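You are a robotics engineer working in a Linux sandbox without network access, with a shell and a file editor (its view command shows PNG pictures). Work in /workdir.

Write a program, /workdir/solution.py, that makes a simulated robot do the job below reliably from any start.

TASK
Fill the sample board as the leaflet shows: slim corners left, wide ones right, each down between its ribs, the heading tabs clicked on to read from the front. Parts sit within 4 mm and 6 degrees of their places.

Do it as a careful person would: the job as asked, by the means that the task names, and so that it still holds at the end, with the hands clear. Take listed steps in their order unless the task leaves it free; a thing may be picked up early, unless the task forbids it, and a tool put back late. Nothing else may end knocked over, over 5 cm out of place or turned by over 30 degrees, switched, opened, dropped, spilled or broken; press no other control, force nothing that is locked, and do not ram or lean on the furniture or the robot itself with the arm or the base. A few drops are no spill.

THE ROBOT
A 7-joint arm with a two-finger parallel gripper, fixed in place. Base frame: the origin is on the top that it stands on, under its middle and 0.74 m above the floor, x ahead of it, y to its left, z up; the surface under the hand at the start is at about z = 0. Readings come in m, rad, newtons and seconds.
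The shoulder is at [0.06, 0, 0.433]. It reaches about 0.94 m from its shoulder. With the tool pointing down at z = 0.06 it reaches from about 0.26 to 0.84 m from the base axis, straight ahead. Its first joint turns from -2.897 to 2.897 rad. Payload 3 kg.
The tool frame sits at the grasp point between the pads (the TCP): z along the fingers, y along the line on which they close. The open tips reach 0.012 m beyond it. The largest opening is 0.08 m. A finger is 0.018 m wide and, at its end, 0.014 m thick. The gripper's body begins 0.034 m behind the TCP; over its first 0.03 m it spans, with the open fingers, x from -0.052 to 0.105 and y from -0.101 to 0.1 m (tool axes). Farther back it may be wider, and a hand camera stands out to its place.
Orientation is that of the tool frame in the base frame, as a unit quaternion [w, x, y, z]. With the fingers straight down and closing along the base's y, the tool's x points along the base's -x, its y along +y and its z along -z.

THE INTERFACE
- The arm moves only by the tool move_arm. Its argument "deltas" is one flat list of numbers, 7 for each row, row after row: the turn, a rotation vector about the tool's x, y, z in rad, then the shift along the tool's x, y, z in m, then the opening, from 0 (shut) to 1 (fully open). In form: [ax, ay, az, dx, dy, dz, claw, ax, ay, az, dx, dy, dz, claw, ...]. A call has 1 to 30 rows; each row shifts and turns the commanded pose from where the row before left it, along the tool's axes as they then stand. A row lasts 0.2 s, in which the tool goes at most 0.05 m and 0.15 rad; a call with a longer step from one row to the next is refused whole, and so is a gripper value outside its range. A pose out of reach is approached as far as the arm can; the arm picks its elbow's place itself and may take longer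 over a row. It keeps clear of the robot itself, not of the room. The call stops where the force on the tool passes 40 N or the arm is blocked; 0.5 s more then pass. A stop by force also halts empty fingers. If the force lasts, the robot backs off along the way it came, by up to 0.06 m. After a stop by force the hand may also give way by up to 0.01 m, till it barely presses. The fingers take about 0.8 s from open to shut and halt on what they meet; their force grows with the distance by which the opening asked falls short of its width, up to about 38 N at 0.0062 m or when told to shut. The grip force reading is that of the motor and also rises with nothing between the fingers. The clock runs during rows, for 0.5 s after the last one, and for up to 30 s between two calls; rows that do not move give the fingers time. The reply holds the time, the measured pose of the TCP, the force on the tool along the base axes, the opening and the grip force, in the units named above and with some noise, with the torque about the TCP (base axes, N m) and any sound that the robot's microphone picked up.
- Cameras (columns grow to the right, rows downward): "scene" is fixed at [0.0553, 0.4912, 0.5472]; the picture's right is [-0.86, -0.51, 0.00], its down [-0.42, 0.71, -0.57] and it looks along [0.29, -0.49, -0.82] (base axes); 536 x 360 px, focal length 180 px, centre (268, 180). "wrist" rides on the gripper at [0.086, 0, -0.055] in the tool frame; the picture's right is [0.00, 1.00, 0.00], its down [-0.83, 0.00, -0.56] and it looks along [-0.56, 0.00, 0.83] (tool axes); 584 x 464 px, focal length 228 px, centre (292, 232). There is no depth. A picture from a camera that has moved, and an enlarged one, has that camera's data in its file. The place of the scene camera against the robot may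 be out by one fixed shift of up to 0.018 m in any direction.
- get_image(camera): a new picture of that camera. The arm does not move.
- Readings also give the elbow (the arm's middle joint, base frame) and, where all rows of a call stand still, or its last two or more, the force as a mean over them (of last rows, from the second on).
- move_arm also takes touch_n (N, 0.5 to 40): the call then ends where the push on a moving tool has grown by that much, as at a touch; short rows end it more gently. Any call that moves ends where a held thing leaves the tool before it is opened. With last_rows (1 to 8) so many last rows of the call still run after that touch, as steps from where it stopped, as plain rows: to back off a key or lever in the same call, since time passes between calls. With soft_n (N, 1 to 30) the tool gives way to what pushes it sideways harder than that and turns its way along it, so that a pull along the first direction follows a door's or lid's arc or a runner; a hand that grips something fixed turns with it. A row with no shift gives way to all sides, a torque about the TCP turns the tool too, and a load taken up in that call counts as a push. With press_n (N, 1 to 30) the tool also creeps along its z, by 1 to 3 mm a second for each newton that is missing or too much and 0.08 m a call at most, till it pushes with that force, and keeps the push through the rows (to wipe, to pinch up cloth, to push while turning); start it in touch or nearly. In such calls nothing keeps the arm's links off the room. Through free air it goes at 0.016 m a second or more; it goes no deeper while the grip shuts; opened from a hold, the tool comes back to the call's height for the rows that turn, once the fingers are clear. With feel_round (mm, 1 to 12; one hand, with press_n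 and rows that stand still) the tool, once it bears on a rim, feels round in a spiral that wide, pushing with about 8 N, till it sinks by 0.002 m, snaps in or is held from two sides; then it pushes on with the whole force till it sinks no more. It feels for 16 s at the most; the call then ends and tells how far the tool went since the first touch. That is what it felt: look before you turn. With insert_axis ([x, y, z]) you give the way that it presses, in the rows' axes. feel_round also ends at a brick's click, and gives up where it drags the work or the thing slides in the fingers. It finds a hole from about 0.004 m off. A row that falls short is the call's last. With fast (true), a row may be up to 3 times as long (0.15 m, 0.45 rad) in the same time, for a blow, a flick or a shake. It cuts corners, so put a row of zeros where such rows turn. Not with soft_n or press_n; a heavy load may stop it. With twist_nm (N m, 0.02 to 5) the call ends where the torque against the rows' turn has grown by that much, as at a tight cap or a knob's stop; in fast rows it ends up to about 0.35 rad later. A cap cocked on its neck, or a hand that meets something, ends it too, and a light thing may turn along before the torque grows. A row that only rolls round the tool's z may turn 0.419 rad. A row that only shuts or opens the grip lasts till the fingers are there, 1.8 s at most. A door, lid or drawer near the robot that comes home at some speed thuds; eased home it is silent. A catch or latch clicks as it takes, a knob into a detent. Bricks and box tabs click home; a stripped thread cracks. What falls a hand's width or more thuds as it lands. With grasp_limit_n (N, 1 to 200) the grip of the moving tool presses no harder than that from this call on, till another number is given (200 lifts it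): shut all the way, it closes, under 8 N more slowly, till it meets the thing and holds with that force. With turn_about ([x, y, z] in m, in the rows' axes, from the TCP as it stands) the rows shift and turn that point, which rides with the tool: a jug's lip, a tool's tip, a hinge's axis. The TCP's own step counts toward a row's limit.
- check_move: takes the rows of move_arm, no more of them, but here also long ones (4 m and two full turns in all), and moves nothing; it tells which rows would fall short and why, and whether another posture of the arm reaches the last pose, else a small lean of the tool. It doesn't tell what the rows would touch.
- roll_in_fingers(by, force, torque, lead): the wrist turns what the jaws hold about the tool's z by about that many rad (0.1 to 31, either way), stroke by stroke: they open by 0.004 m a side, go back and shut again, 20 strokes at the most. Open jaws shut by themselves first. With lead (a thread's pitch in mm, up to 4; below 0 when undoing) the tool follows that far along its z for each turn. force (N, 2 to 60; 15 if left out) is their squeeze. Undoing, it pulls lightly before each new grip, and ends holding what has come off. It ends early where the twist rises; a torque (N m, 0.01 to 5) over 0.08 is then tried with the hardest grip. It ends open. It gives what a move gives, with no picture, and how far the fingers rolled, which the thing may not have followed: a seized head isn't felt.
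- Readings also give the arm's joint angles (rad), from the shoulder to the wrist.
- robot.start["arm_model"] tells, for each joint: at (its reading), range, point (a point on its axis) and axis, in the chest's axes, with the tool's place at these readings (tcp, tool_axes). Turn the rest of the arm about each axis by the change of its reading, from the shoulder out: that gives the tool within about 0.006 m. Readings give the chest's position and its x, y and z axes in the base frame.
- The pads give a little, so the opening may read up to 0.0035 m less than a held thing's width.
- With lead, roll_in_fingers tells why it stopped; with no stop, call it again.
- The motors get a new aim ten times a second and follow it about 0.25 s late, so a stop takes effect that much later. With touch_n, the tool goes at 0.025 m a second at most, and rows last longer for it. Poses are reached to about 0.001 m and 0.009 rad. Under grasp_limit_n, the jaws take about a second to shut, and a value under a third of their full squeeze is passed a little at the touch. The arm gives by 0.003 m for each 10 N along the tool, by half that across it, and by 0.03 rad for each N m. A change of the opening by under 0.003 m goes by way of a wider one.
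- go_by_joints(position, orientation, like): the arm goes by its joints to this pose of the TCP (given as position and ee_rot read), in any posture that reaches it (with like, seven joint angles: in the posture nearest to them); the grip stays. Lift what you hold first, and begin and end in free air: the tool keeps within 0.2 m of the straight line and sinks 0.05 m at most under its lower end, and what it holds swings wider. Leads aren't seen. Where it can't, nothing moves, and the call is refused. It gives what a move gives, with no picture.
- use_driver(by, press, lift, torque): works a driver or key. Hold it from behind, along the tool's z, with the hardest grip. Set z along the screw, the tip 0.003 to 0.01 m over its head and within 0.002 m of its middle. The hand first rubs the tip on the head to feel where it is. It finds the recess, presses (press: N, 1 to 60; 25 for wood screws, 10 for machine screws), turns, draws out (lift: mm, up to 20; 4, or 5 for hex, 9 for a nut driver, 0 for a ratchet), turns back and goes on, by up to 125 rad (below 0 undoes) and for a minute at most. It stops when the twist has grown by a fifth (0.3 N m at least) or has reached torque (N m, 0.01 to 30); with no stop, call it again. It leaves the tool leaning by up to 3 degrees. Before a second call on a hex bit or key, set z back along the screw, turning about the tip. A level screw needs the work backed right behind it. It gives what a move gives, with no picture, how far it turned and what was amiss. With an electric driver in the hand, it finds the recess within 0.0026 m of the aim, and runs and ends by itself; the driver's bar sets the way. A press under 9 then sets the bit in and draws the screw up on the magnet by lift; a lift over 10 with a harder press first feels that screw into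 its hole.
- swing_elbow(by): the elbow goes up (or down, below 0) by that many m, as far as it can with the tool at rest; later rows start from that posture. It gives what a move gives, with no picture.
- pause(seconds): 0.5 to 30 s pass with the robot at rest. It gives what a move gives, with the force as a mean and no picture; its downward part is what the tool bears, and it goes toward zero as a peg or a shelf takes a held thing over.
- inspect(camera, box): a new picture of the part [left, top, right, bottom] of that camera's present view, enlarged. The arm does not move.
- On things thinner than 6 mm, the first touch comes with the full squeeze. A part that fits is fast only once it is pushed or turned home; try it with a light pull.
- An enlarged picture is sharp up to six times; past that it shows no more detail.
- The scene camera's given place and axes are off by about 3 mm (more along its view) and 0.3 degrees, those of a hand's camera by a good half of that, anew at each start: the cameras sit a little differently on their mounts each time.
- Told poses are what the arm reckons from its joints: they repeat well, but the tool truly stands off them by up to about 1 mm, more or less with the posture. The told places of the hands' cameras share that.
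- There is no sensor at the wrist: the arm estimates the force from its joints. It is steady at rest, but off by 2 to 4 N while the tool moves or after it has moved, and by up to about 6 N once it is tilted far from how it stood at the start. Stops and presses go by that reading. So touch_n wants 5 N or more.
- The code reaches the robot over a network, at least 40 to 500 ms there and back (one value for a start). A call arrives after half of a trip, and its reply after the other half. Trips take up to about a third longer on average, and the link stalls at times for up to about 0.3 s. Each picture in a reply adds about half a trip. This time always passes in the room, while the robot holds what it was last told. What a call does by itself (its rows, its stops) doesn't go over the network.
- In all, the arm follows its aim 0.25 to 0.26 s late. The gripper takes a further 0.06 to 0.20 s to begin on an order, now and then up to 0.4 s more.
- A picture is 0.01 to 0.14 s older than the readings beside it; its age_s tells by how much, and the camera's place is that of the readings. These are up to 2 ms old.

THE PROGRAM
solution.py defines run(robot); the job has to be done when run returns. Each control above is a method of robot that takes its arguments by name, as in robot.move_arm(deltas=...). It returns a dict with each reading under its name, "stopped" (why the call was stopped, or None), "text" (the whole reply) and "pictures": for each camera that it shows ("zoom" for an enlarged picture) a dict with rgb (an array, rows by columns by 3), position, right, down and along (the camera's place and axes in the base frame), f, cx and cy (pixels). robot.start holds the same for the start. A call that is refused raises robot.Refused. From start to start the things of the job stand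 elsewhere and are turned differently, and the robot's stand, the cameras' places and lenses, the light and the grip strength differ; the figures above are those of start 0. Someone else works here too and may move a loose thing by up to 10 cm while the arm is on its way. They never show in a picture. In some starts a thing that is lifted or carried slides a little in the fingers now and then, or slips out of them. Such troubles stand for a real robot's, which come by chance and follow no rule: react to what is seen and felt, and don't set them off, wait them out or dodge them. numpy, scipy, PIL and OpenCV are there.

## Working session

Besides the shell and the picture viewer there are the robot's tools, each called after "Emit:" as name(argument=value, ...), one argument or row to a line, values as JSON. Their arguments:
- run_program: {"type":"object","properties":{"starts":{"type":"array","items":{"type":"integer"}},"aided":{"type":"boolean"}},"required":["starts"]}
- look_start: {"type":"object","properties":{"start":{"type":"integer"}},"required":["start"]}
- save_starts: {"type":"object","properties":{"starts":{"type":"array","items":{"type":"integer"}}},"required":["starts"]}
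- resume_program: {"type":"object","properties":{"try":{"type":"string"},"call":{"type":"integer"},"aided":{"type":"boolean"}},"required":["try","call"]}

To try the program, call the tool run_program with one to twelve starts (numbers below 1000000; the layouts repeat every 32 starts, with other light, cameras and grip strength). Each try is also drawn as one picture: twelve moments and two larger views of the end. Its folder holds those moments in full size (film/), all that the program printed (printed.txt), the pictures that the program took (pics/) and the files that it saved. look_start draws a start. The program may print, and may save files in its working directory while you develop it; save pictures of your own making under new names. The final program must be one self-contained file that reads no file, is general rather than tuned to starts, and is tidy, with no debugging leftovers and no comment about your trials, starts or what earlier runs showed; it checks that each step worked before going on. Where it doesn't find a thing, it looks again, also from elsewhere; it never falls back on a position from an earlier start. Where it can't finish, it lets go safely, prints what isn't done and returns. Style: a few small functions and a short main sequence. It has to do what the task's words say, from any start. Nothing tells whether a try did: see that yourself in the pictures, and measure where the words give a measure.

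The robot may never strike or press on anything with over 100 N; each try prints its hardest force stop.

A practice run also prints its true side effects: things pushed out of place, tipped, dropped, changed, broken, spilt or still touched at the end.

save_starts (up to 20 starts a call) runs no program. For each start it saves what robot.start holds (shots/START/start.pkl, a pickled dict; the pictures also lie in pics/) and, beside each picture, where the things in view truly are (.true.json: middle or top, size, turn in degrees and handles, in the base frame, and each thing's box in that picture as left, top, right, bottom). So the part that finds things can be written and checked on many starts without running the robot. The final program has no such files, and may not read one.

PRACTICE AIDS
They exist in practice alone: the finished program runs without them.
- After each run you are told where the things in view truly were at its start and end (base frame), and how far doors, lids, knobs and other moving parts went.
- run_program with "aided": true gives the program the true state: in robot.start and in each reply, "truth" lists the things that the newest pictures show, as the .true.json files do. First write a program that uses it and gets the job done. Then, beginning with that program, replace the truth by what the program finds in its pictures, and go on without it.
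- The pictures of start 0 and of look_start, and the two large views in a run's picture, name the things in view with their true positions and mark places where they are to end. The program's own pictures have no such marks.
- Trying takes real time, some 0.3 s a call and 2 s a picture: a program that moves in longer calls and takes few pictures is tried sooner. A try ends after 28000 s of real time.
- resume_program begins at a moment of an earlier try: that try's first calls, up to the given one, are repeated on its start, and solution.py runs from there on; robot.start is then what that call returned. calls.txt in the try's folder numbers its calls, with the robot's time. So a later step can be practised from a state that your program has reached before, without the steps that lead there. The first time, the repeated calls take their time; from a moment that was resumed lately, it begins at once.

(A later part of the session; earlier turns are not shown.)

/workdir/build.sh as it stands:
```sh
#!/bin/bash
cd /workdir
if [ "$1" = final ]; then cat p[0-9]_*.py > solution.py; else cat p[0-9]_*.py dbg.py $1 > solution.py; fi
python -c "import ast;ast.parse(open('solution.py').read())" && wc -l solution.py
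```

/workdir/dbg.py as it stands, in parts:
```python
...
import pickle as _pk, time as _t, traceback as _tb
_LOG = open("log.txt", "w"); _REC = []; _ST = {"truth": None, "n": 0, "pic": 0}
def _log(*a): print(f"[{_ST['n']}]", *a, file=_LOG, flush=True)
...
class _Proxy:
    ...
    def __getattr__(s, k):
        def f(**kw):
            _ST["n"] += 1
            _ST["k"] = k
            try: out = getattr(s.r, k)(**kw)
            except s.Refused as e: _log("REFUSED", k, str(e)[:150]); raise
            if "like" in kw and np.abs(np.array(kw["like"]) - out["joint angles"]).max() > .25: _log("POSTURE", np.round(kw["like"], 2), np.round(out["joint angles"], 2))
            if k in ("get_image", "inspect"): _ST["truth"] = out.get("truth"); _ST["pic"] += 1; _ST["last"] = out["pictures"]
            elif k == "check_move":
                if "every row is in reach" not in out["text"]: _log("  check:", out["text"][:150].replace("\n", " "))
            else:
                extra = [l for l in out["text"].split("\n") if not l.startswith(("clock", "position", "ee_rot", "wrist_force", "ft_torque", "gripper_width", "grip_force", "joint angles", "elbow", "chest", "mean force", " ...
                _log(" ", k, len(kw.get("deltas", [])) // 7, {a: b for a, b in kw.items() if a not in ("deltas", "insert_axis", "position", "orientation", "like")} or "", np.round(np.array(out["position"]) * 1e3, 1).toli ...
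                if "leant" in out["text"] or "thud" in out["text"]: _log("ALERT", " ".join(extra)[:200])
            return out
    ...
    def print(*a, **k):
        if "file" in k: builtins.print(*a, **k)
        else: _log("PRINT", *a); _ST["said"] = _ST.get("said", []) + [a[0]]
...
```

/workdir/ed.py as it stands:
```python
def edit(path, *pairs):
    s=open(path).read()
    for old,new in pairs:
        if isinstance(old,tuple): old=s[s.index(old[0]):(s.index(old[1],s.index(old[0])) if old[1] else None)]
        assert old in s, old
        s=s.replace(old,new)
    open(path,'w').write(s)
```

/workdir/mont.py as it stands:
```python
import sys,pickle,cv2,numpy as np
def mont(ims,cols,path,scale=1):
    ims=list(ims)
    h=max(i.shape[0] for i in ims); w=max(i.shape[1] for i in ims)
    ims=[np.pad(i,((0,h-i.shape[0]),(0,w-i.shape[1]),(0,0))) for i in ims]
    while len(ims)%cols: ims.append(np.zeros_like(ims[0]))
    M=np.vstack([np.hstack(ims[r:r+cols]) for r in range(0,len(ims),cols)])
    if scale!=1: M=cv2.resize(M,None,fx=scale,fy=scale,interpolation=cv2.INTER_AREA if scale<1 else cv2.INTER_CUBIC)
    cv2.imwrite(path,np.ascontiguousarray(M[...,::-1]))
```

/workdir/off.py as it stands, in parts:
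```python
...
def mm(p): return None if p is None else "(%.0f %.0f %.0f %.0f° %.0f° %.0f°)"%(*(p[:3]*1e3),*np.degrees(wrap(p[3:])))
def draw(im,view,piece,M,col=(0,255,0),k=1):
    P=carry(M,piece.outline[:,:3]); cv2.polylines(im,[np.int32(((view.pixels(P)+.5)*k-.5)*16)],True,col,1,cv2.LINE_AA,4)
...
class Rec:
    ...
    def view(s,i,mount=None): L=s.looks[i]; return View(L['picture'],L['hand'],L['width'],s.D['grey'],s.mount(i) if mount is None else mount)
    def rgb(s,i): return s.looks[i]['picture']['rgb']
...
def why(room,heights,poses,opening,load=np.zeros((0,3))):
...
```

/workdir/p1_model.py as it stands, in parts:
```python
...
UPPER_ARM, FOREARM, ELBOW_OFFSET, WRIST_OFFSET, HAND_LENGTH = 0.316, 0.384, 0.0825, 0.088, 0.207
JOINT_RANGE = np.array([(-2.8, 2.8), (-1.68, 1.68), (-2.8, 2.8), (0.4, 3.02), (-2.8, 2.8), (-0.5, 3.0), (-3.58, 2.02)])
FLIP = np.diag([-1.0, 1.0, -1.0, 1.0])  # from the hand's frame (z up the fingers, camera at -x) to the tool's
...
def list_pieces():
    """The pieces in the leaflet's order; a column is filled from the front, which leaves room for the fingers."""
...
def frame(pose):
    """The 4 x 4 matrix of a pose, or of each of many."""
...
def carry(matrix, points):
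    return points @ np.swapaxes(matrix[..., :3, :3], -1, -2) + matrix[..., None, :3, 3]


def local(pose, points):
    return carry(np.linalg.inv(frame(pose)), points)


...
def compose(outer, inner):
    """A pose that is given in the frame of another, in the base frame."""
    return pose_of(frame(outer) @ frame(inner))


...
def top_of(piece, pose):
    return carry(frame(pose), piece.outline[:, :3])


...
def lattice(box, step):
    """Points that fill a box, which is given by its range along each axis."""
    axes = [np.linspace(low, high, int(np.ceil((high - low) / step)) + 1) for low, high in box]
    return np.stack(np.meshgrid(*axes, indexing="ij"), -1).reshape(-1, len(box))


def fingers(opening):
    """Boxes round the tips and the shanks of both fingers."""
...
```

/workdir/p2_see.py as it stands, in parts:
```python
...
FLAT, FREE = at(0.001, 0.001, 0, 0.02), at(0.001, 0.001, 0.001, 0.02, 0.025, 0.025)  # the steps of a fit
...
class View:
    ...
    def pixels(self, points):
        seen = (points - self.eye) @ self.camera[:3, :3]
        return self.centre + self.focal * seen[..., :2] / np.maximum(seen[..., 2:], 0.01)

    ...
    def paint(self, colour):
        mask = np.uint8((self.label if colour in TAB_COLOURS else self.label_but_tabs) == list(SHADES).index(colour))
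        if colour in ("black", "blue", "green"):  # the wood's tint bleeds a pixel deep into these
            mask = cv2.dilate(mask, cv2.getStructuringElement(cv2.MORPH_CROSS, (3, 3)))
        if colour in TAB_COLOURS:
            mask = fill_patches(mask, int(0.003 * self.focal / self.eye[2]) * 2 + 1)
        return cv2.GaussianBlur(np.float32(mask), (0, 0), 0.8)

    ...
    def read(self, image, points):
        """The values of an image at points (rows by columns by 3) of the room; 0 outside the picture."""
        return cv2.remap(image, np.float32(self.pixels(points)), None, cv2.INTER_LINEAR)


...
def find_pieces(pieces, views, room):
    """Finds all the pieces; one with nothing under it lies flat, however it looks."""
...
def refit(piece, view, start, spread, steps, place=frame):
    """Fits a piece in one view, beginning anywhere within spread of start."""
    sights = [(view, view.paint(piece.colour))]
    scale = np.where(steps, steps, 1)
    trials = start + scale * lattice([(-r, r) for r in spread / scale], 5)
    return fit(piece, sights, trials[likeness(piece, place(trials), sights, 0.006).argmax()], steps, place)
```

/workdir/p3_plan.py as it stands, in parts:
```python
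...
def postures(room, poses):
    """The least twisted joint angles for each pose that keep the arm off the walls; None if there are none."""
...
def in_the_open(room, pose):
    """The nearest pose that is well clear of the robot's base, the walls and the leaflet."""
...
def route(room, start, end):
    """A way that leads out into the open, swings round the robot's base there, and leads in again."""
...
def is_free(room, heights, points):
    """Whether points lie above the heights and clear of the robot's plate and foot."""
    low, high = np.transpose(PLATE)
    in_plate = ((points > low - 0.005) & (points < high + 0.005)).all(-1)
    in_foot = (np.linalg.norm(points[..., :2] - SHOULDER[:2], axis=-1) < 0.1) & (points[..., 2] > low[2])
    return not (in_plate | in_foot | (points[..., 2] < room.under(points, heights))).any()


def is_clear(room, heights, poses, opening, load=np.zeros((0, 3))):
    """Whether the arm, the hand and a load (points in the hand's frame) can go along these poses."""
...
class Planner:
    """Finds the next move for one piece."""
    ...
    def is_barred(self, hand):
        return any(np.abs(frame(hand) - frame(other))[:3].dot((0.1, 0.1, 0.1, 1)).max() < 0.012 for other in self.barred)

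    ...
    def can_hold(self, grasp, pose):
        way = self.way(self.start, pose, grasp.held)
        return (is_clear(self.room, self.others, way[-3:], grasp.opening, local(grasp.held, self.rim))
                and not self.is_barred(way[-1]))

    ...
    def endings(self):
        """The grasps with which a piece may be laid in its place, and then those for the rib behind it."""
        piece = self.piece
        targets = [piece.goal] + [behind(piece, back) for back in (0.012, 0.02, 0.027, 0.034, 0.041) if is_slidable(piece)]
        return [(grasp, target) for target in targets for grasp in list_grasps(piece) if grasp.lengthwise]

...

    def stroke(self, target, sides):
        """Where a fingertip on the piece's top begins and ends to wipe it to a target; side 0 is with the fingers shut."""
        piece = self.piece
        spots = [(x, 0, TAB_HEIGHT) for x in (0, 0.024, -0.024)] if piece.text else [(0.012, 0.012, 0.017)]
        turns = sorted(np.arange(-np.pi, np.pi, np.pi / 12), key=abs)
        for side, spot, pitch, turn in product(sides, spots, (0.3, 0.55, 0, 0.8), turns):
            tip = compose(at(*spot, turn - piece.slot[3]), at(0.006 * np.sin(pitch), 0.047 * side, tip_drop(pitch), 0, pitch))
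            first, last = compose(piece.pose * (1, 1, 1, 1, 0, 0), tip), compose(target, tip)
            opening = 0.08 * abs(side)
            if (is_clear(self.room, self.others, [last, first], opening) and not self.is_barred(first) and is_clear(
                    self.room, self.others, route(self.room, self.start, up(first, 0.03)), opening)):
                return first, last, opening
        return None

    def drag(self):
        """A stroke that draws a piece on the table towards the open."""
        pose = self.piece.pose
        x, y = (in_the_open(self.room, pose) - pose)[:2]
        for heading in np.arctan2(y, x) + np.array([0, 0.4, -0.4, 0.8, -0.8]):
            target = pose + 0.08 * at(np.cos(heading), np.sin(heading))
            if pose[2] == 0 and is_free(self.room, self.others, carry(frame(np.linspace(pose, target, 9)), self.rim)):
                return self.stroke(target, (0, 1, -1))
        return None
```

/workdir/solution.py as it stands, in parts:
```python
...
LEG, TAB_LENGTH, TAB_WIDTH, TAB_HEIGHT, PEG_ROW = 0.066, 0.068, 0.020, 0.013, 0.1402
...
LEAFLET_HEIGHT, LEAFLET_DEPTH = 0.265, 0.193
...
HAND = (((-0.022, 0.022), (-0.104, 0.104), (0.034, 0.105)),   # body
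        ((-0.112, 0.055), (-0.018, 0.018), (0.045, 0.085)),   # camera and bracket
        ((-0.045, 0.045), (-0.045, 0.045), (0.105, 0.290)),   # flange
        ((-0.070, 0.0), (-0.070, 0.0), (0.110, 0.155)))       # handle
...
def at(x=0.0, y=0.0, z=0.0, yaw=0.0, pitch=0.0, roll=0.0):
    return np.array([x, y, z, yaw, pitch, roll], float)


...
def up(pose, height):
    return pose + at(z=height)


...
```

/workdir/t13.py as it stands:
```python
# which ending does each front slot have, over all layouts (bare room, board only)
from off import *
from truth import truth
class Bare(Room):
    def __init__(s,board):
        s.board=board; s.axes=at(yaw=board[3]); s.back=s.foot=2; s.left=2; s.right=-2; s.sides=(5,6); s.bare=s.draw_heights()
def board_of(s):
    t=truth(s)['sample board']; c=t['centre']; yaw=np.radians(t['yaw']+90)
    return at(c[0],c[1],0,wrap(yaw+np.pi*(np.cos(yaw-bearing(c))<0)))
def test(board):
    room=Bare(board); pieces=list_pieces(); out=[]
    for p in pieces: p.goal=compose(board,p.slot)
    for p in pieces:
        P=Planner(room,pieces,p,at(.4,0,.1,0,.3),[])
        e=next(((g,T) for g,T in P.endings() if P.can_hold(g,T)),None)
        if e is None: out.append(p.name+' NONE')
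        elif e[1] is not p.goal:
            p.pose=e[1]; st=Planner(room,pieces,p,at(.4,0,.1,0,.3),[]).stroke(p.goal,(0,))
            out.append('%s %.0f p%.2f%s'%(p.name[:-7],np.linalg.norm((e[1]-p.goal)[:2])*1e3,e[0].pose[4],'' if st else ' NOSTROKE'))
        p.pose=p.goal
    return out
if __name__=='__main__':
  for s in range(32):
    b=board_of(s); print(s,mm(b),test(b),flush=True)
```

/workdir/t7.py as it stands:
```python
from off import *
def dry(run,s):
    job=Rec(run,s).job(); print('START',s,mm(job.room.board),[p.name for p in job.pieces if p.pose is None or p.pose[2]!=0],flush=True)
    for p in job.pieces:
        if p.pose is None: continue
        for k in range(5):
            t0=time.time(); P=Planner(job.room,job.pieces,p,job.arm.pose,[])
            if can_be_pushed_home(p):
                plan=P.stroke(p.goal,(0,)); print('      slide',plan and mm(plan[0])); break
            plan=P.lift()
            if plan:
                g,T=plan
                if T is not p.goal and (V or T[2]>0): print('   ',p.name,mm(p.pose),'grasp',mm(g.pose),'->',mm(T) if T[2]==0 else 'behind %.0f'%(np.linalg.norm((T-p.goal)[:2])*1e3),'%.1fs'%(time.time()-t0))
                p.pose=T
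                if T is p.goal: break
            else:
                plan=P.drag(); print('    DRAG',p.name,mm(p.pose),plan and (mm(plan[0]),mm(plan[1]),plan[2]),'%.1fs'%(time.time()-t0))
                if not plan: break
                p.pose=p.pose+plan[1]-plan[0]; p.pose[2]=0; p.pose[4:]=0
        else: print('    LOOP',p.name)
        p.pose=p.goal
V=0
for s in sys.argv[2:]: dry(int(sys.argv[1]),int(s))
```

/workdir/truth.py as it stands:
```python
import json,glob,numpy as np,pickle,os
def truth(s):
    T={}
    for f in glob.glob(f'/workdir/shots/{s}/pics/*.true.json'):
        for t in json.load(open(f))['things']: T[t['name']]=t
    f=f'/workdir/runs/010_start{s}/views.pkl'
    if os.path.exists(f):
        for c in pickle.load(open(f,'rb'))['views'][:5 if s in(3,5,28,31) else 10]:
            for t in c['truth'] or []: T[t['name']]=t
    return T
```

View /workdir/v/a.png

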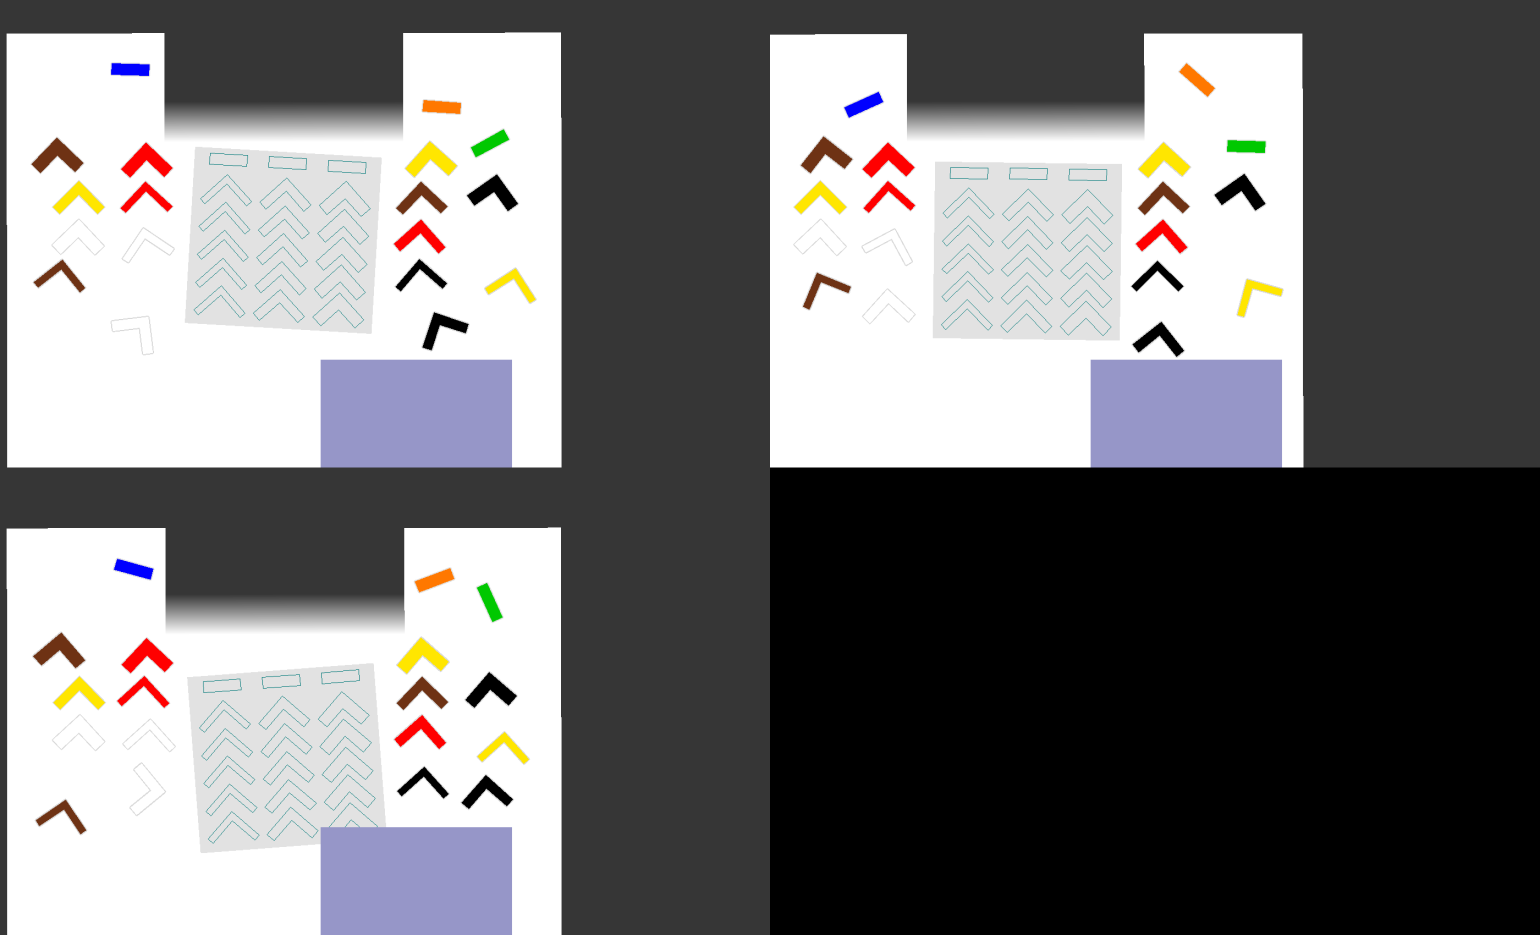

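View /workdir/v/b.png

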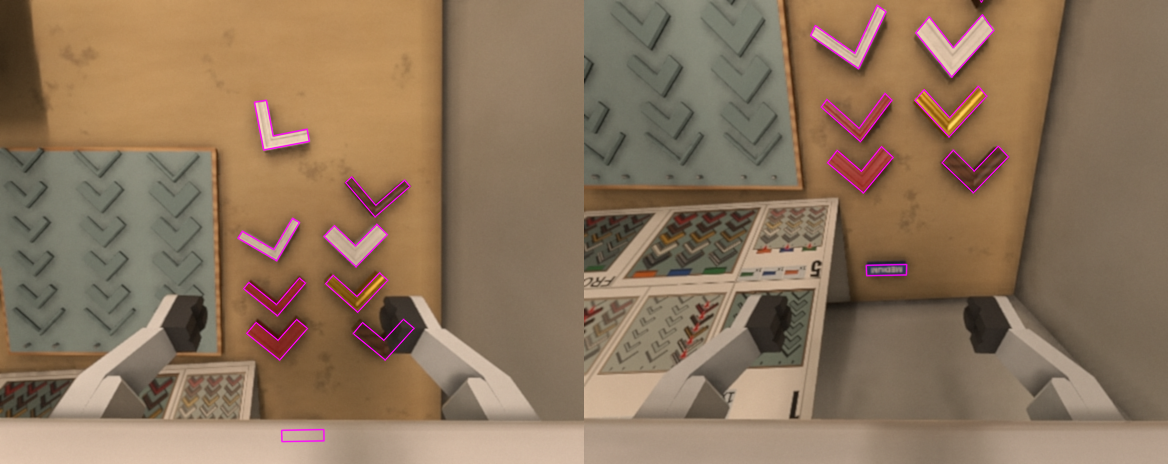

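```bash
cd /workdir && python - <<'E'
from ed import edit
edit('p3_plan.py',(('    def stroke(self, target, sides):','    def drag(self):'),'''    def stroke(self, target, sides):
        """Where a fingertip on the piece's top begins and ends to wipe it to a target; side 0 is with the fingers shut."""
        piece = self.piece
        spots = [(x, 0, TAB_HEIGHT) for x in (0, 0.024, -0.024)] if piece.text else [(0.01, 0.01, 0.017)]
        turns = sorted(np.arange(-np.pi, np.pi, np.pi / 12), key=abs)
        leans = [(pitch, roll) for roll in (0, 0.35, -0.35) for pitch in (0.3, 0.55, 0, 0.8)]
        for side, spot, (pitch, roll), turn in product(sides, spots, leans, turns):
            edge = at(-0.009 * np.sign(pitch), 0.047 * side + 0.014 * np.sign(roll), 0.012)
            tip, opening = compose(at(*spot, turn - piece.slot[3], pitch, roll), edge), 0.08 * abs(side)
            first, last = compose(piece.pose * (1, 1, 1, 1, 0, 0), tip), compose(target, tip)
            if (is_clear(self.room, self.others, [last, first], opening) and not self.is_barred(first) and is_clear(
                    self.room, self.others, route(self.room, self.start, up(first, 0.03)), opening)):
                return first, last, opening
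        return None

'''))
E
grep -n "def drag" -A14 p3_plan.py; cat ed.py
```

```text
255:    def drag(self):
256-        """A stroke that draws a piece on the table towards the open."""
257-        pose = self.piece.pose
258-        x, y = (in_the_open(self.room, pose) - pose)[:2]
259-        for heading in np.arctan2(y, x) + np.array([0, 0.4, -0.4, 0.8, -0.8]):
260-            target = pose + 0.08 * at(np.cos(heading), np.sin(heading))
261-            if pose[2] == 0 and is_free(self.room, self.others, carry(frame(np.linspace(pose, target, 9)), self.rim)):
262-                return self.stroke(target, (0, 1, -1))
263-        return None
264-
def edit(path, *pairs):
    s=open(path).read()
    for old,new in pairs:
        if isinstance(old,tuple): old=s[s.index(old[0]):(s.index(old[1],s.index(old[0])) if old[1] else None)]
        assert old in s, old
        s=s.replace(old,new)
    open(path,'w').write(s)
```

```bash
cd /workdir && python - <<'E'
from ed import edit
edit('p3_plan.py',(('    def drag(self):',None),'''    def drag(self):
        """A stroke that draws a piece on the table towards the open, if it could be put in its place from there."""
        pose = self.piece.pose
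        if pose[2] == 0 and any(self.can_hold(*ending) for ending in self.endings()):
            x, y = (in_the_open(self.room, pose) - pose)[:2]
            for heading in np.arctan2(y, x) + np.array([0, 0.4, -0.4, 0.8, -0.8]):
                target = pose + 0.08 * at(np.cos(heading), np.sin(heading))
                if is_free(self.room, self.others, carry(frame(np.linspace(pose, target, 9)), self.rim)):
                    return self.stroke(target, (0, 1, -1))
        return None

'''))
E
(python t7.py 16 0 1 2 3 4 6 > /tmp/a.txt 2>&1 &  python t7.py 16 7 8 9 10 11 12 > /tmp/b.txt 2>&1; wait); cat /tmp/a.txt /tmp/b.txt
```

```text
START 0 (349 234 0 3° 0° 0°) []
START 1 (293 235 0 1° 0° 0°) []
    wide red corner (250 475 0 136° 0° 0°) grasp (33 0 21 -90° 40° 0°) -> behind 34 0.5s
      slide (223 126 51 1° 32° 0°)
    DRAG medium tab (665 531 0 -55° 0° 0°) ('(618 527 25 -85° 0° 0°)', '(538 527 25 -85° 0° 0°)', 0.08) 1.9s
START 2 (364 285 0 -3° 0° 0°) []
    DRAG medium tab (674 564 0 -92° 0° 0°) None 2.1s
START 3 (347 -163 0 -49° 0° 0°) []
START 4 (307 233 0 0° 0° 0°) []
    wide red corner (250 475 0 135° 0° 0°) grasp (33 0 21 -90° 40° 0°) -> behind 20 0.5s
      slide (218 125 50 0° 17° -0°)
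START 6 (330 135 0 -1° 0° 0°) []
    wide red corner (559 406 0 139° 0° 0°) grasp (33 8 21 -90° 32° 0°) -> behind 20 0.5s
      slide (243 30 51 -31° 32° 0°)
START 7 (344 332 0 -1° 0° 0°) []
    DRAG medium black corner (215 89 0 128° 0° 0°) ('(199 91 32 -7° 32° 0°)', '(279 101 32 -7° 32° 0°)', 0.0) 1.7s
    wide red corner (541 586 0 137° 0° 0°) grasp (9 33 20 -180° 17° 0°) -> behind 12 0.5s
      slide (246 226 50 -1° 17° -0°)
    DRAG medium tab (610 630 0 -66° 0° 0°) ('(565 615 27 -66° 17° 0°)', '(485 615 27 -66° 17° 0°)', 0.08) 5.2s
START 8 (353 296 0 -1° 0° 0°) []
START 9 (303 249 0 1° 0° 0°) []
    wide red corner (200 500 0 136° 0° 0°) grasp (33 0 21 -90° 40° 0°) -> behind 20 0.5s
      slide (216 140 50 1° 17° -0°)
START 10 (272 278 0 4° 0° 0°) []
    wide red corner (125 500 0 139° 0° 0°) grasp (33 1 21 -90° 32° 0°) -> behind 34 0.6s
      slide (210 165 51 4° 32° 0°)
    wide brown corner (500 689 0 131° 0° 0°) grasp (2 33 20 -180° 17° 0°) -> behind 12 0.5s
      slide (234 167 50 4° 17° 0°)
    DRAG medium tab (615 557 0 -106° 0° 0°) ('(617 604 28 179° 32° 0°)', '(537 604 28 179° 32° 0°)', 0.08) 1.6s
START 11 (335 141 0 -5° 0° 0°) []
    wide red corner (552 416 0 130° 0° 0°) grasp (33 8 21 -90° 32° 0°) -> behind 20 0.5s
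      slide (241 41 51 -20° 32° 0°)
START 12 (358 35 0 4° 0° 0°) []
```

```bash
cd /workdir && cat > t14.py <<'E'
from off import *
job=Rec(16,2).job(); room=job.room
for p in job.pieces[:16]: p.pose=p.goal
p=job.pieces[16]; print(p.name,mm(p.pose),mm(p.goal))
P=Planner(room,job.pieces,p,job.arm.pose,[])
from collections import Counter
C=Counter()
for side,x,pitch,roll,turn in product((0,),(0,.024,-.024),(.3,.55,0,-.3),(.35,-.35,.5,-.5),np.arange(-np.pi,np.pi,np.pi/12)):
    edge = at(-0.009 * np.sign(pitch), 0.047 * side + 0.014 * np.sign(roll), 0.012)
    first=compose(p.pose,compose(at(x,0,TAB_HEIGHT, turn - p.slot[3],pitch,roll), edge))
    r=why(room,P.others,[up(first,.03),first],.08*abs(side)); C[r.split()[0]]+=1
    if not r.startswith(('hand','fing')): print(side,x,mm(first),r[:60], '|', why(room,P.others,[first-at(.08),first],0)[:40] if r=='ok' else '', '|', why(room,P.others,route(room,P.start,up(first,.03)),0)[:70] if r=='ok' else '')
print(C)
E
python t14.py | cut -c1-190 | tail -50
```

```text
medium tab (674 564 0 -92° 0° 0°) (504 277 14 -93° 0° 0°)
0 -0.024 (681 594 31 133° 32° -20°) no ik (681 594 31 133° 32° -20°) |  | 
0 -0.024 (680 592 32 118° 32° -29°) no ik (680 592 32 118° 32° -29°) |  | 
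0 -0.024 (675 581 30 -2° 0° -29°) no ik (675 581 30 -2° 0° -29°) |  | 
0 -0.024 (677 581 30 13° 0° -29°) no ik (677 581 30 13° 0° -29°) |  | 
0 -0.024 (678 582 30 28° 0° -29°) no ik (678 582 30 28° 0° -29°) |  | 
0 -0.024 (677 580 32 -17° -17° -29°) no ik (677 580 32 -17° -17° -29°) |  | 
0 -0.024 (678 581 32 -2° -17° -29°) no ik (678 581 32 -2° -17° -29°) |  | 
Counter({'hand0': 1133, 'hand1': 12, 'no': 7})
```

```bash
cd /workdir && cat > t15.py <<'E'
from off import *
job=Rec(16,2).job(); room=job.room; p=job.pieces[16]
rng=np.random.default_rng(0)
def margin(P):
    x,y,z=np.moveaxis(local(room.axes,P),-1,0)
    s=LEAFLET_HEIGHT/LEAFLET_DEPTH
    leaf=np.maximum(y-room.sides[1],(z-(x-room.foot)*s)/np.hypot(1,s))
    return np.minimum(np.minimum(leaf,room.back-x),z).min(-1)
res=[]
for opening in (0,.04,.08):
  pts=np.concatenate([lattice(b,.03) for b in HAND]+[lattice(b,1) for b in fingers(opening)])
  tips=np.array([(u*.009,v*(opening/2+w),-.012) for u in(1,-1) for v in (1,-1) for w in (0,.014)])
  N=300000
  O=np.c_[np.zeros((N,3)),rng.uniform(-np.pi,np.pi,N),rng.uniform(-.9,1.2,N),rng.uniform(-.7,.7,N)]
  T=carry(frame(O),tips); k=(T[...,2]+rng.uniform(0,.006,T.shape[:2])).argmin(1); c=T[np.arange(N),k]
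  spot=np.c_[rng.choice([-.024,0,.024],N),rng.choice([0],N),np.full(N,.013)]
  O[:,:3]=carry(frame(p.pose),spot)-c
  m=np.concatenate([margin(carry(frame(o),pts)) for o in np.array_split(O,100)])
  idx=np.nonzero(m>-.002)[0]; idx=idx[np.argsort(-m[idx])]
  good=[i for i in idx[:6000] if postures(None,O[i][None]) is not None][:8]
  print(opening,len(idx))
  for i in good: print('  ',round(m[i]*1e3,1),mm(O[i]),spot[i],tips[k[i]],postures(None,O[i][None]).round(2))
E
python t15.py
```

```text
0 5993
   1.4 (675 575 30 -62° -2° 32°) [0.    0.    0.013] [ 0.009 -0.014 -0.012] [[ 0.89  1.59 -0.29  0.71  0.06  0.35  1.99]]
   0.8 (674 575 30 -59° -5° 32°) [0.    0.    0.013] [ 0.009 -0.014 -0.012] [[ 0.88  1.59 -0.27  0.69 -0.04  0.37  1.99]]
   0.2 (674 574 31 -62° -0° 34°) [0.    0.    0.013] [ 0.009 -0.014 -0.012] [[ 0.9   1.57 -0.3   0.77  0.09  0.26  1.99]]
   0.1 (681 566 32 -106° 15° 33°) [0.    0.    0.013] [ 0.009 -0.014 -0.012] [[ 0.84  1.62 -0.21  0.58 -0.45  0.53 -3.11]]
   -0.2 (676 574 31 -69° 0° 35°) [0.    0.    0.013] [ 0.009 -0.014 -0.012] [[ 1.05  1.67 -0.66  0.7   0.56  0.37  1.99]]
   -1.1 (680 566 33 -105° 17° 33°) [0.    0.    0.013] [ 0.009 -0.014 -0.012] [[ 0.85  1.58 -0.22  0.68 -0.49  0.45 -3.06]]
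   -1.1 (674 574 31 -63° -1° 35°) [0.    0.    0.013] [ 0.009 -0.014 -0.012] [[ 0.93  1.58 -0.35  0.78  0.15  0.26  1.99]]
   -1.2 (681 565 32 -111° 17° 32°) [0.    0.    0.013] [ 0.009 -0.014 -0.012] [[ 0.83  1.62 -0.16  0.58 -0.54  0.55 -2.98]]
0.04 11178
0.08 17770
   10.5 (627 613 27 -115° 29° 2°) [-0.024  0.     0.013] [ 0.009  0.054 -0.012] [[ 0.73  1.55  0.19  0.75 -0.01  0.37 -3.58]]
   8.8 (630 617 30 -122° 28° -3°) [-0.024  0.     0.013] [ 0.009  0.054 -0.012] [[ 0.79  1.6   0.06  0.62  0.2   0.47 -3.56]]
   8.6 (628 612 31 -115° 25° -4°) [-0.024  0.     0.013] [ 0.009  0.054 -0.012] [[ 0.66  1.64  0.39  0.56 -0.19  0.6  -3.58]]
   8.3 (626 611 28 -113° 28° -0°) [-0.024  0.     0.013] [ 0.009  0.054 -0.012] [[ 0.64  1.56  0.35  0.75 -0.19  0.42 -3.58]]
```

```bash
cd /workdir && python - <<'E'
import pickle
s=pickle.load(open('shots/2/start.pkl','rb'))
for j in s['arm_model']['joints'] if 'joints' in s['arm_model'] else s['arm_model']: print(j)
E
cat > t14.py <<'E'
from off import *
job=Rec(16,2).job(); room=job.room
for p in job.pieces[:16]: p.pose=p.goal
p=job.pieces[16]; print(p.name,mm(p.pose),mm(p.goal))
P=Planner(room,job.pieces,p,job.arm.pose,[])
from collections import Counter
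C=Counter()
for side,x,pitch,roll,turn in product((1,-1),(.024,-.024,-.028),(.3,.45,.55,.7),(0,),np.arange(-np.pi,np.pi,np.pi/24)):
    edge = at(-0.009 * np.sign(pitch), 0.052 * side, 0.012)
    first=compose(p.pose,compose(at(x,0,TAB_HEIGHT, turn - p.slot[3],pitch,roll), edge))
    r=why(room,P.others,[up(first,.03),first],.08*abs(side)); C[r.split()[0]]+=1
    if not r.startswith(('hand','fing','no')): print(side,x,mm(first),r[:60], '|', why(room,P.others,[first-at(.08),first],0.08)[:40] if r=='ok' else '', '|', why(room,P.others,route(room,P.start,up(first,.03)),0.08)[:70] if r=='ok' else '')
print(C)
E
python t14.py | cut -c1-190 | tail -50
```

```text
at
range
point
axis
slides
tcp
tool_axes
medium tab (674 564 0 -92° 0° 0°) (504 277 14 -93° 0° 0°)
-1 -0.024 (629 612 28 -114° 26° -0°) ok | ok | ok
-1 -0.024 (626 605 28 -107° 26° 0°) ok | ok | jump
-1 -0.028 (626 609 28 -107° 26° 0°) joint 2 [ 0.53  1.69  0.73  0.61 -0.67  0.6  -3.58] at (626  |  | 
-1 -0.028 (632 620 28 -122° 32° 0°) ok | ok | jump
-1 -0.028 (628 614 28 -114° 32° 0°) ok | ok | jump
Counter({'hand0': 949, 'hand1': 107, 'no': 66, 'hand2': 24, 'ok': 4, 'fing0': 1, 'joint': 1})
```

```bash
cd /workdir && python - <<'E'
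import pickle
s=pickle.load(open('shots/2/start.pkl','rb'))
print(s['arm_model']['range'], s['arm_model']['at'])
E
```

```text
[[-2.86234, 2.86234], [-1.72788, 1.72788], [-2.86234, 2.86234], [0.10472, 3.03687], [-2.86234, 2.86234], [-0.57596, 3.12414], [-3.64774, 2.07694]] [0.08919, -0.22724, 0.03822, 2.59042, 0.01239, 0.77877, 0.11781]
```

```bash
cd /workdir && python - <<'E'
from ed import edit
edit('p3_plan.py',(('        turns = sorted(','            first, last = compose('),'''        turns = sorted(np.arange(-np.pi, np.pi, np.pi / 24), key=abs)
        for side, spot, pitch, turn in product(sides, spots, (0.3, 0.55, 0, 0.45, 0.8), turns):
            edge, opening = at(-0.009 * np.sign(pitch), 0.052 * side, 0.012), 0.08 * abs(side)
            tip = compose(at(*spot, turn - piece.slot[3], pitch), edge)
'''))
edit('p1_model.py',("(-1.68, 1.68)","(-1.7, 1.7)"),("(-3.58, 2.02)","(-3.61, 2.04)"))
E
(python t7.py 16 1 2  > /tmp/a.txt 2>&1 &  python t7.py 16 7 10 > /tmp/b.txt 2>&1; wait); cat /tmp/a.txt /tmp/b.txt; cat t8.py cr.py lg.sh
```

```text
START 1 (293 235 0 1° 0° 0°) []
    wide red corner (250 475 0 136° 0° 0°) grasp (33 0 21 -90° 40° 0°) -> behind 34 0.6s
      slide (223 126 51 1° 32° 0°)
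    DRAG medium tab (665 531 0 -55° 0° 0°) ('(617 552 27 -108° 17° 0°)', '(537 552 27 -108° 17° 0°)', 0.08) 1.9s
START 2 (364 285 0 -3° 0° 0°) []
    DRAG medium tab (674 564 0 -92° 0° 0°) ('(629 612 28 -114° 26° -0°)', '(549 611 28 -114° 26° -0°)', 0.08) 1.8s
START 7 (344 332 0 -1° 0° 0°) []
    DRAG medium black corner (215 89 0 128° 0° 0°) ('(199 91 32 -7° 32° 0°)', '(279 101 32 -7° 32° 0°)', 0.0) 1.8s
    wide red corner (541 586 0 137° 0° 0°) grasp (9 33 20 -180° 17° 0°) -> behind 12 0.5s
      slide (246 226 50 -1° 17° 0°)
    DRAG medium tab (610 630 0 -66° 0° 0°) ('(561 613 27 -66° 17° 0°)', '(481 613 27 -66° 17° 0°)', 0.08) 5.5s
START 10 (272 278 0 4° 0° 0°) []
    wide red corner (125 500 0 139° 0° 0°) grasp (33 1 21 -90° 32° 0°) -> behind 34 0.7s
      slide (210 165 51 4° 32° 0°)
    wide brown corner (500 689 0 131° 0° 0°) grasp (2 33 20 -180° 17° 0°) -> behind 12 0.5s
      slide (234 167 50 4° 17° 0°)
    DRAG medium tab (615 557 0 -106° 0° 0°) ('(571 584 25 59° 0° 0°)', '(491 584 25 59° 0° 0°)', 0.08) 1.4s
from off import *
import pickle
def refind(run,s):
    R=Rec(run,s); job=R.job(find=True)
    R.D['rec'][[i for i,r in enumerate(R.D['rec']) if r['kind']=='survey'][0]]['poses']=[p.pose for p in job.pieces]
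    pickle.dump(R.D,open(f'runs/{run:03d}_start{s}/rec.pkl','wb'))
    print(s,[(p.name,mm(p.pose)) for p in job.pieces if p.pose is None or p.pose[2]!=0],flush=True)
for s in sys.argv[2:]: refind(int(sys.argv[1]),int(s))
from off import *
R=Rec(int(sys.argv[1]),int(sys.argv[2])); ids=[int(a) for a in sys.argv[3:]]
mont([R.crop(i,1,150) for i in ids]+[R.crop(i,1,150,True) for i in ids],len(ids),'v/a.png')
#!/bin/bash
# lg.sh RUN START : the events of a try
grep -E "PRINT|ALERT|NO WAY|stroke|SEAT.*False|CAL|cpu|Traceback|Error|stopped|blocked|40 N" runs/$(printf %03d $1)_start$2/log.txt | sed -E 's/CAL \[[^]]*\]/CAL/' | cut -c1-${3:-170}
```

```bash
cd /workdir && grep -E "held .*tab" runs/017_start7/log.txt | cut -c1-120 | head -8;  grep -E "held .*tab" runs/017_start5/log.txt | cut -c1-120 | head -5; grep -E "held .*tab" runs/017_start10/log.txt | cut -c1-120 | head -5; cat > t16.py <<'E'
from off import *
ims=[]
for s,i in [(7,187),(7,190),(7,148)]+[tuple(map(int,a.split(':'))) for a in sys.argv[1:]]:
    R=Rec(17,s); v=R.view(i); F=R.fits[i]; p={p.name:p for p in list_pieces()}[F['piece']]
    if F['held']:
        M0=F['M0']; hand=R.looks[i]['hand']; in_hand=np.linalg.inv(hand)@M0
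        slide,score=refit(p,v,at(),at(.015),at(.001),lambda sh: hand@frame(sh)@in_hand); M=hand@frame(slide)@in_hand
        print(s,i,p.name,'held',mm(slide),round(score,2),'was',round(F['score'],2))
    else:
        pose,score=refit(p,v,F['start'],at(.015,.015,0,.2),FLAT); M=frame(pose); print(s,i,p.name,mm(pose),mm(F['true']),round(score,2),'was',round(F['score'],2))
    a=R.rgb(i).copy(); b=np.uint8(np.dstack([v.paint(p.colour)*255]*2+[(1-v.clear)*160]))
    for im in (a,b): draw(im,v,p,M,(255,0,255))
    ims+=[a[120:440,130:450],b[120:440,130:450]]
mont(ims,4,'v/a.png')
E
python t16.py
```

```text
[884] held  slim tab pic 147 score 0.91 moved (-0.2 0.0 0.0 0.0°) err None true-goal None
[1485] held  medium tab pic 172 score 0.96 moved (-1.0 0.0 0.0 0.0°) err None true-goal None
[1569] held  wide tab pic 187 score 0.25 moved (-8.8 0.0 0.0 0.0°) err None true-goal None
[1592] held  wide tab pic 190 score 0.32 moved (3.3 0.0 0.0 0.0°) err None true-goal None
[1664] held  wide tab pic 204 score 0.33 moved (1.2 0.0 0.0 0.0°) err None true-goal None
[1687] held  wide tab pic 207 score 0.37 moved (-1.2 0.0 0.0 0.0°) err None true-goal None
[1710] held  wide tab pic 210 score 0.24 moved (-9.0 0.0 0.0 0.0°) err None true-goal None
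[532] held  slim tab pic 90 score 0.36 moved (1.2 0.0 0.0 0.0°) err (2.5 -0.7 1.0 -0.4°) true-goal (-2.2 0.6 27.0 0.2°)
[557] held  slim tab pic 93 score 0.82 moved (0.2 0.0 0.0 0.0°) err (0.9 -0.3 -0.0 -0.4°) true-goal (-1.2 0.6 28.0 0.2°)
[692] held  medium tab pic 119 score 0.93 moved (0.5 0.0 0.0 0.0°) err (1.2 -0.6 0.4 0.7°) true-goal (0.1 0.9 27.0 -0.7°
[777] held  wide tab pic 134 score 0.27 moved (-6.8 0.0 0.0 0.0°) err (-4.9 -0.7 0.5 -1.3°) true-goal (-1.5 1.0 27.0 1.3
[798] held  wide tab pic 137 score 0.32 moved (1.0 0.0 0.0 0.0°) err (2.8 -0.5 0.4 -0.4°) true-goal (-1.5 1.0 27.0 0.3°)
[842] held  slim tab pic 143 score 0.95 moved (-0.5 0.0 0.0 0.0°) err None true-goal None
[1013] held  medium tab pic 168 score 0.99 moved (-0.5 0.0 0.0 0.0°) err None true-goal None
[1098] held  wide tab pic 183 score 0.34 moved (0.2 0.0 0.0 0.0°) err None true-goal None
[1121] held  wide tab pic 186 score 0.26 moved (-8.0 0.0 0.0 0.0°) err None true-goal None
[1144] held  wide tab pic 189 score 0.31 moved (-2.0 0.0 0.0 0.0°) err None true-goal None
7 187 wide tab held (0 0 0 0° 0° 0°) 0.92 was 0.25
7 190 wide tab held (2 0 0 0° 0° 0°) 0.93 was 0.32
7 148 slim tab (488 435 14 -90° 0° 0°) None 0.8 was 0.59
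```

View /workdir/v/a.png

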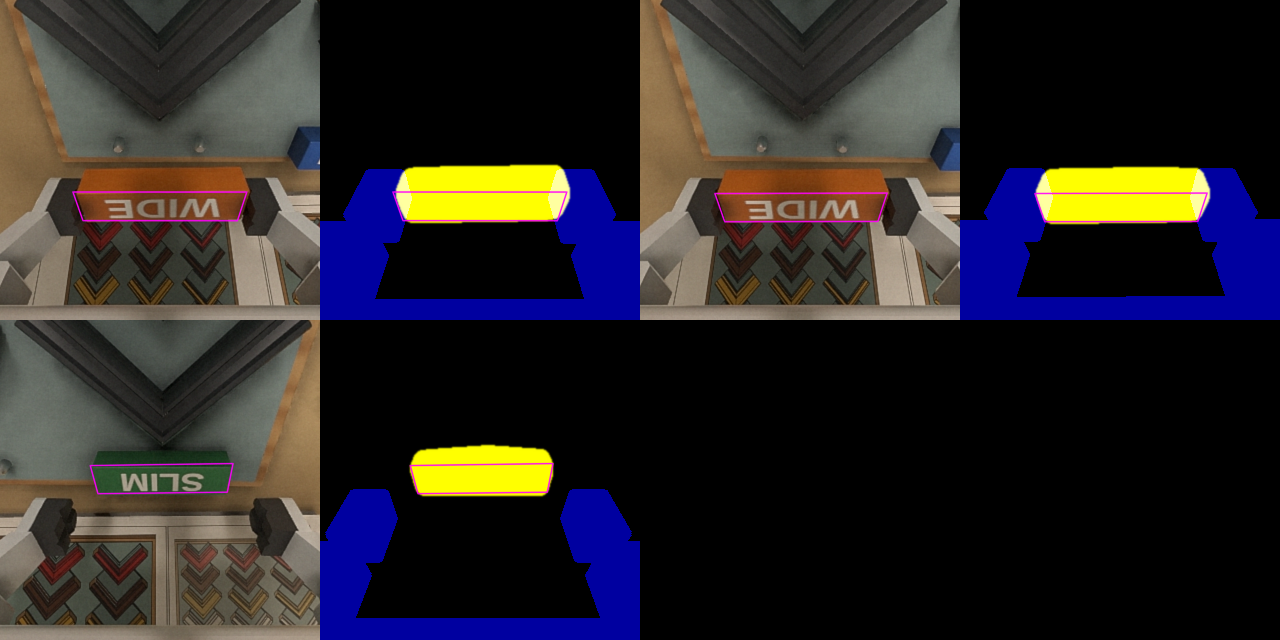

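```bash
cd /workdir && cat > t17.py <<'E'
from off import *
for s in sys.argv[2:]:
    R=Rec(int(sys.argv[1]),int(s)); job=R.job(); old=[p.pose for p in job.pieces]; t0=time.time()
    tabs=job.pieces[15:]
    find_pieces(tabs,job.views,job.room)
    print(s,[(mm(p.pose-o) if p.pose is not None and o is not None else (mm(p.pose),mm(o))) for p,o in zip(tabs,old[15:])],flush=True)
E
(python t17.py 16 0 1 2 3 4 6 > /tmp/a.txt 2>&1 &  python t17.py 16 7 8 9 10 11 12 > /tmp/b.txt 2>&1; wait); cat /tmp/a.txt /tmp/b.txt; ./build.sh
```

```text
0 ['(0 0 0 0° 0° 0°)', '(0 0 0 0° 0° 0°)', '(0 0 0 0° 0° 0°)']
1 ['(0 0 0 0° 0° 0°)', '(0 0 0 0° 0° 0°)', '(-0 0 0 -0° 0° 0°)']
2 ['(0 0 0 0° 0° 0°)', '(0 0 0 0° 0° 0°)', '(0 0 0 0° 0° 0°)']
3 ['(0 0 0 0° 0° 0°)', '(0 0 0 0° 0° 0°)', '(5 3 0 4° 0° 0°)']
4 ['(0 0 0 0° 0° 0°)', '(0 0 0 0° 0° 0°)', '(0 1 0 0° 0° 0°)']
6 ['(0 0 0 0° 0° 0°)', '(0 0 0 0° 0° 0°)', '(1 6 0 -2° 0° 0°)']
7 ['(0 0 0 0° 0° 0°)', '(0 -0 0 0° 0° 0°)', '(0 -0 0 -0° 0° 0°)']
8 ['(0 0 0 0° 0° 0°)', '(0 0 0 0° 0° 0°)', '(0 -0 0 0° 0° 0°)']
9 ['(0 0 0 0° 0° 0°)', '(0 0 0 0° 0° 0°)', '(0 0 0 -1° 0° 0°)']
10 ['(0 0 0 0° 0° 0°)', '(0 0 0 0° 0° 0°)', '(0 0 0 0° 0° 0°)']
11 ['(0 0 0 0° 0° 0°)', '(0 0 0 0° 0° 0°)', '(0 0 0 0° 0° 0°)']
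12 ['(0 0 0 0° 0° 0°)', '(0 -0 0 -1° 0° 0°)', '(0 0 0 -0° 0° 0°)']
1095 solution.py
```

```bash
cd /workdir && cat > t18.py <<'E'
from off import *
from truth import truth
ims=[]
for s in (3,6):
    R=Rec(16,s); job=R.job(); old=job.pieces[17].pose; tabs=job.pieces[17:]
    find_pieces(tabs,job.views,job.room); p=tabs[0]
    print(mm(old),mm(p.pose),truth(s).get('orange heading tab'))
    for i,v in zip(job.ids,job.views):
        if v.read(v.clear,top_of(p,p.pose)[None]).all():
            c=np.int32(v.pixels(p.pose[None,:3])[0]); k=4
            a=cv2.resize(R.rgb(i),None,fx=k,fy=k,interpolation=cv2.INTER_CUBIC); b=cv2.resize(np.uint8(np.dstack([v.paint('orange')*255]*2+[(v.label==9)*255])),None,fx=k,fy=k,interpolation=0)
            for im in (a,b):
                draw(im,v,p,frame(p.pose),(255,0,255),k); draw(im,v,p,frame(old),(0,255,0),k)
                ims.append(cv2.copyMakeBorder(im,120,120,120,120,0)[c[1]*k:c[1]*k+240,c[0]*k:c[0]*k+240])
mont(ims,6,'v/a.png')
E
python t18.py
```

```text
(295 -533 0 -152° 0° 0°) (300 -531 0 -148° 0° 0°) None
(650 -156 0 -98° 0° 0°) (651 -151 0 -100° 0° 0°) None
```

View /workdir/v/a.png

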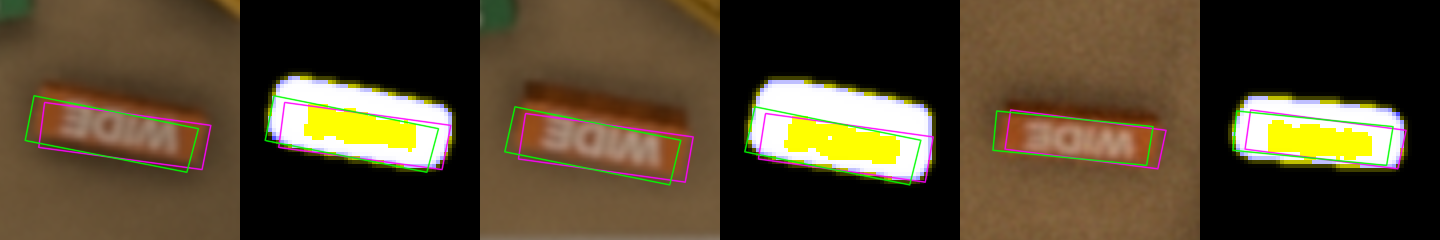

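```bash
cd /workdir && python - <<'E'
from ed import edit
edit('dbg.py',('            _ST["k"] = k\n','            _ST["k"] = k\n            if _ST["n"] > _CAP: raise RuntimeError("call cap")\n'),('_LOG = open','_CAP = 1300\n_LOG = open'))
E
./build.sh
```

```text
1097 solution.py
```

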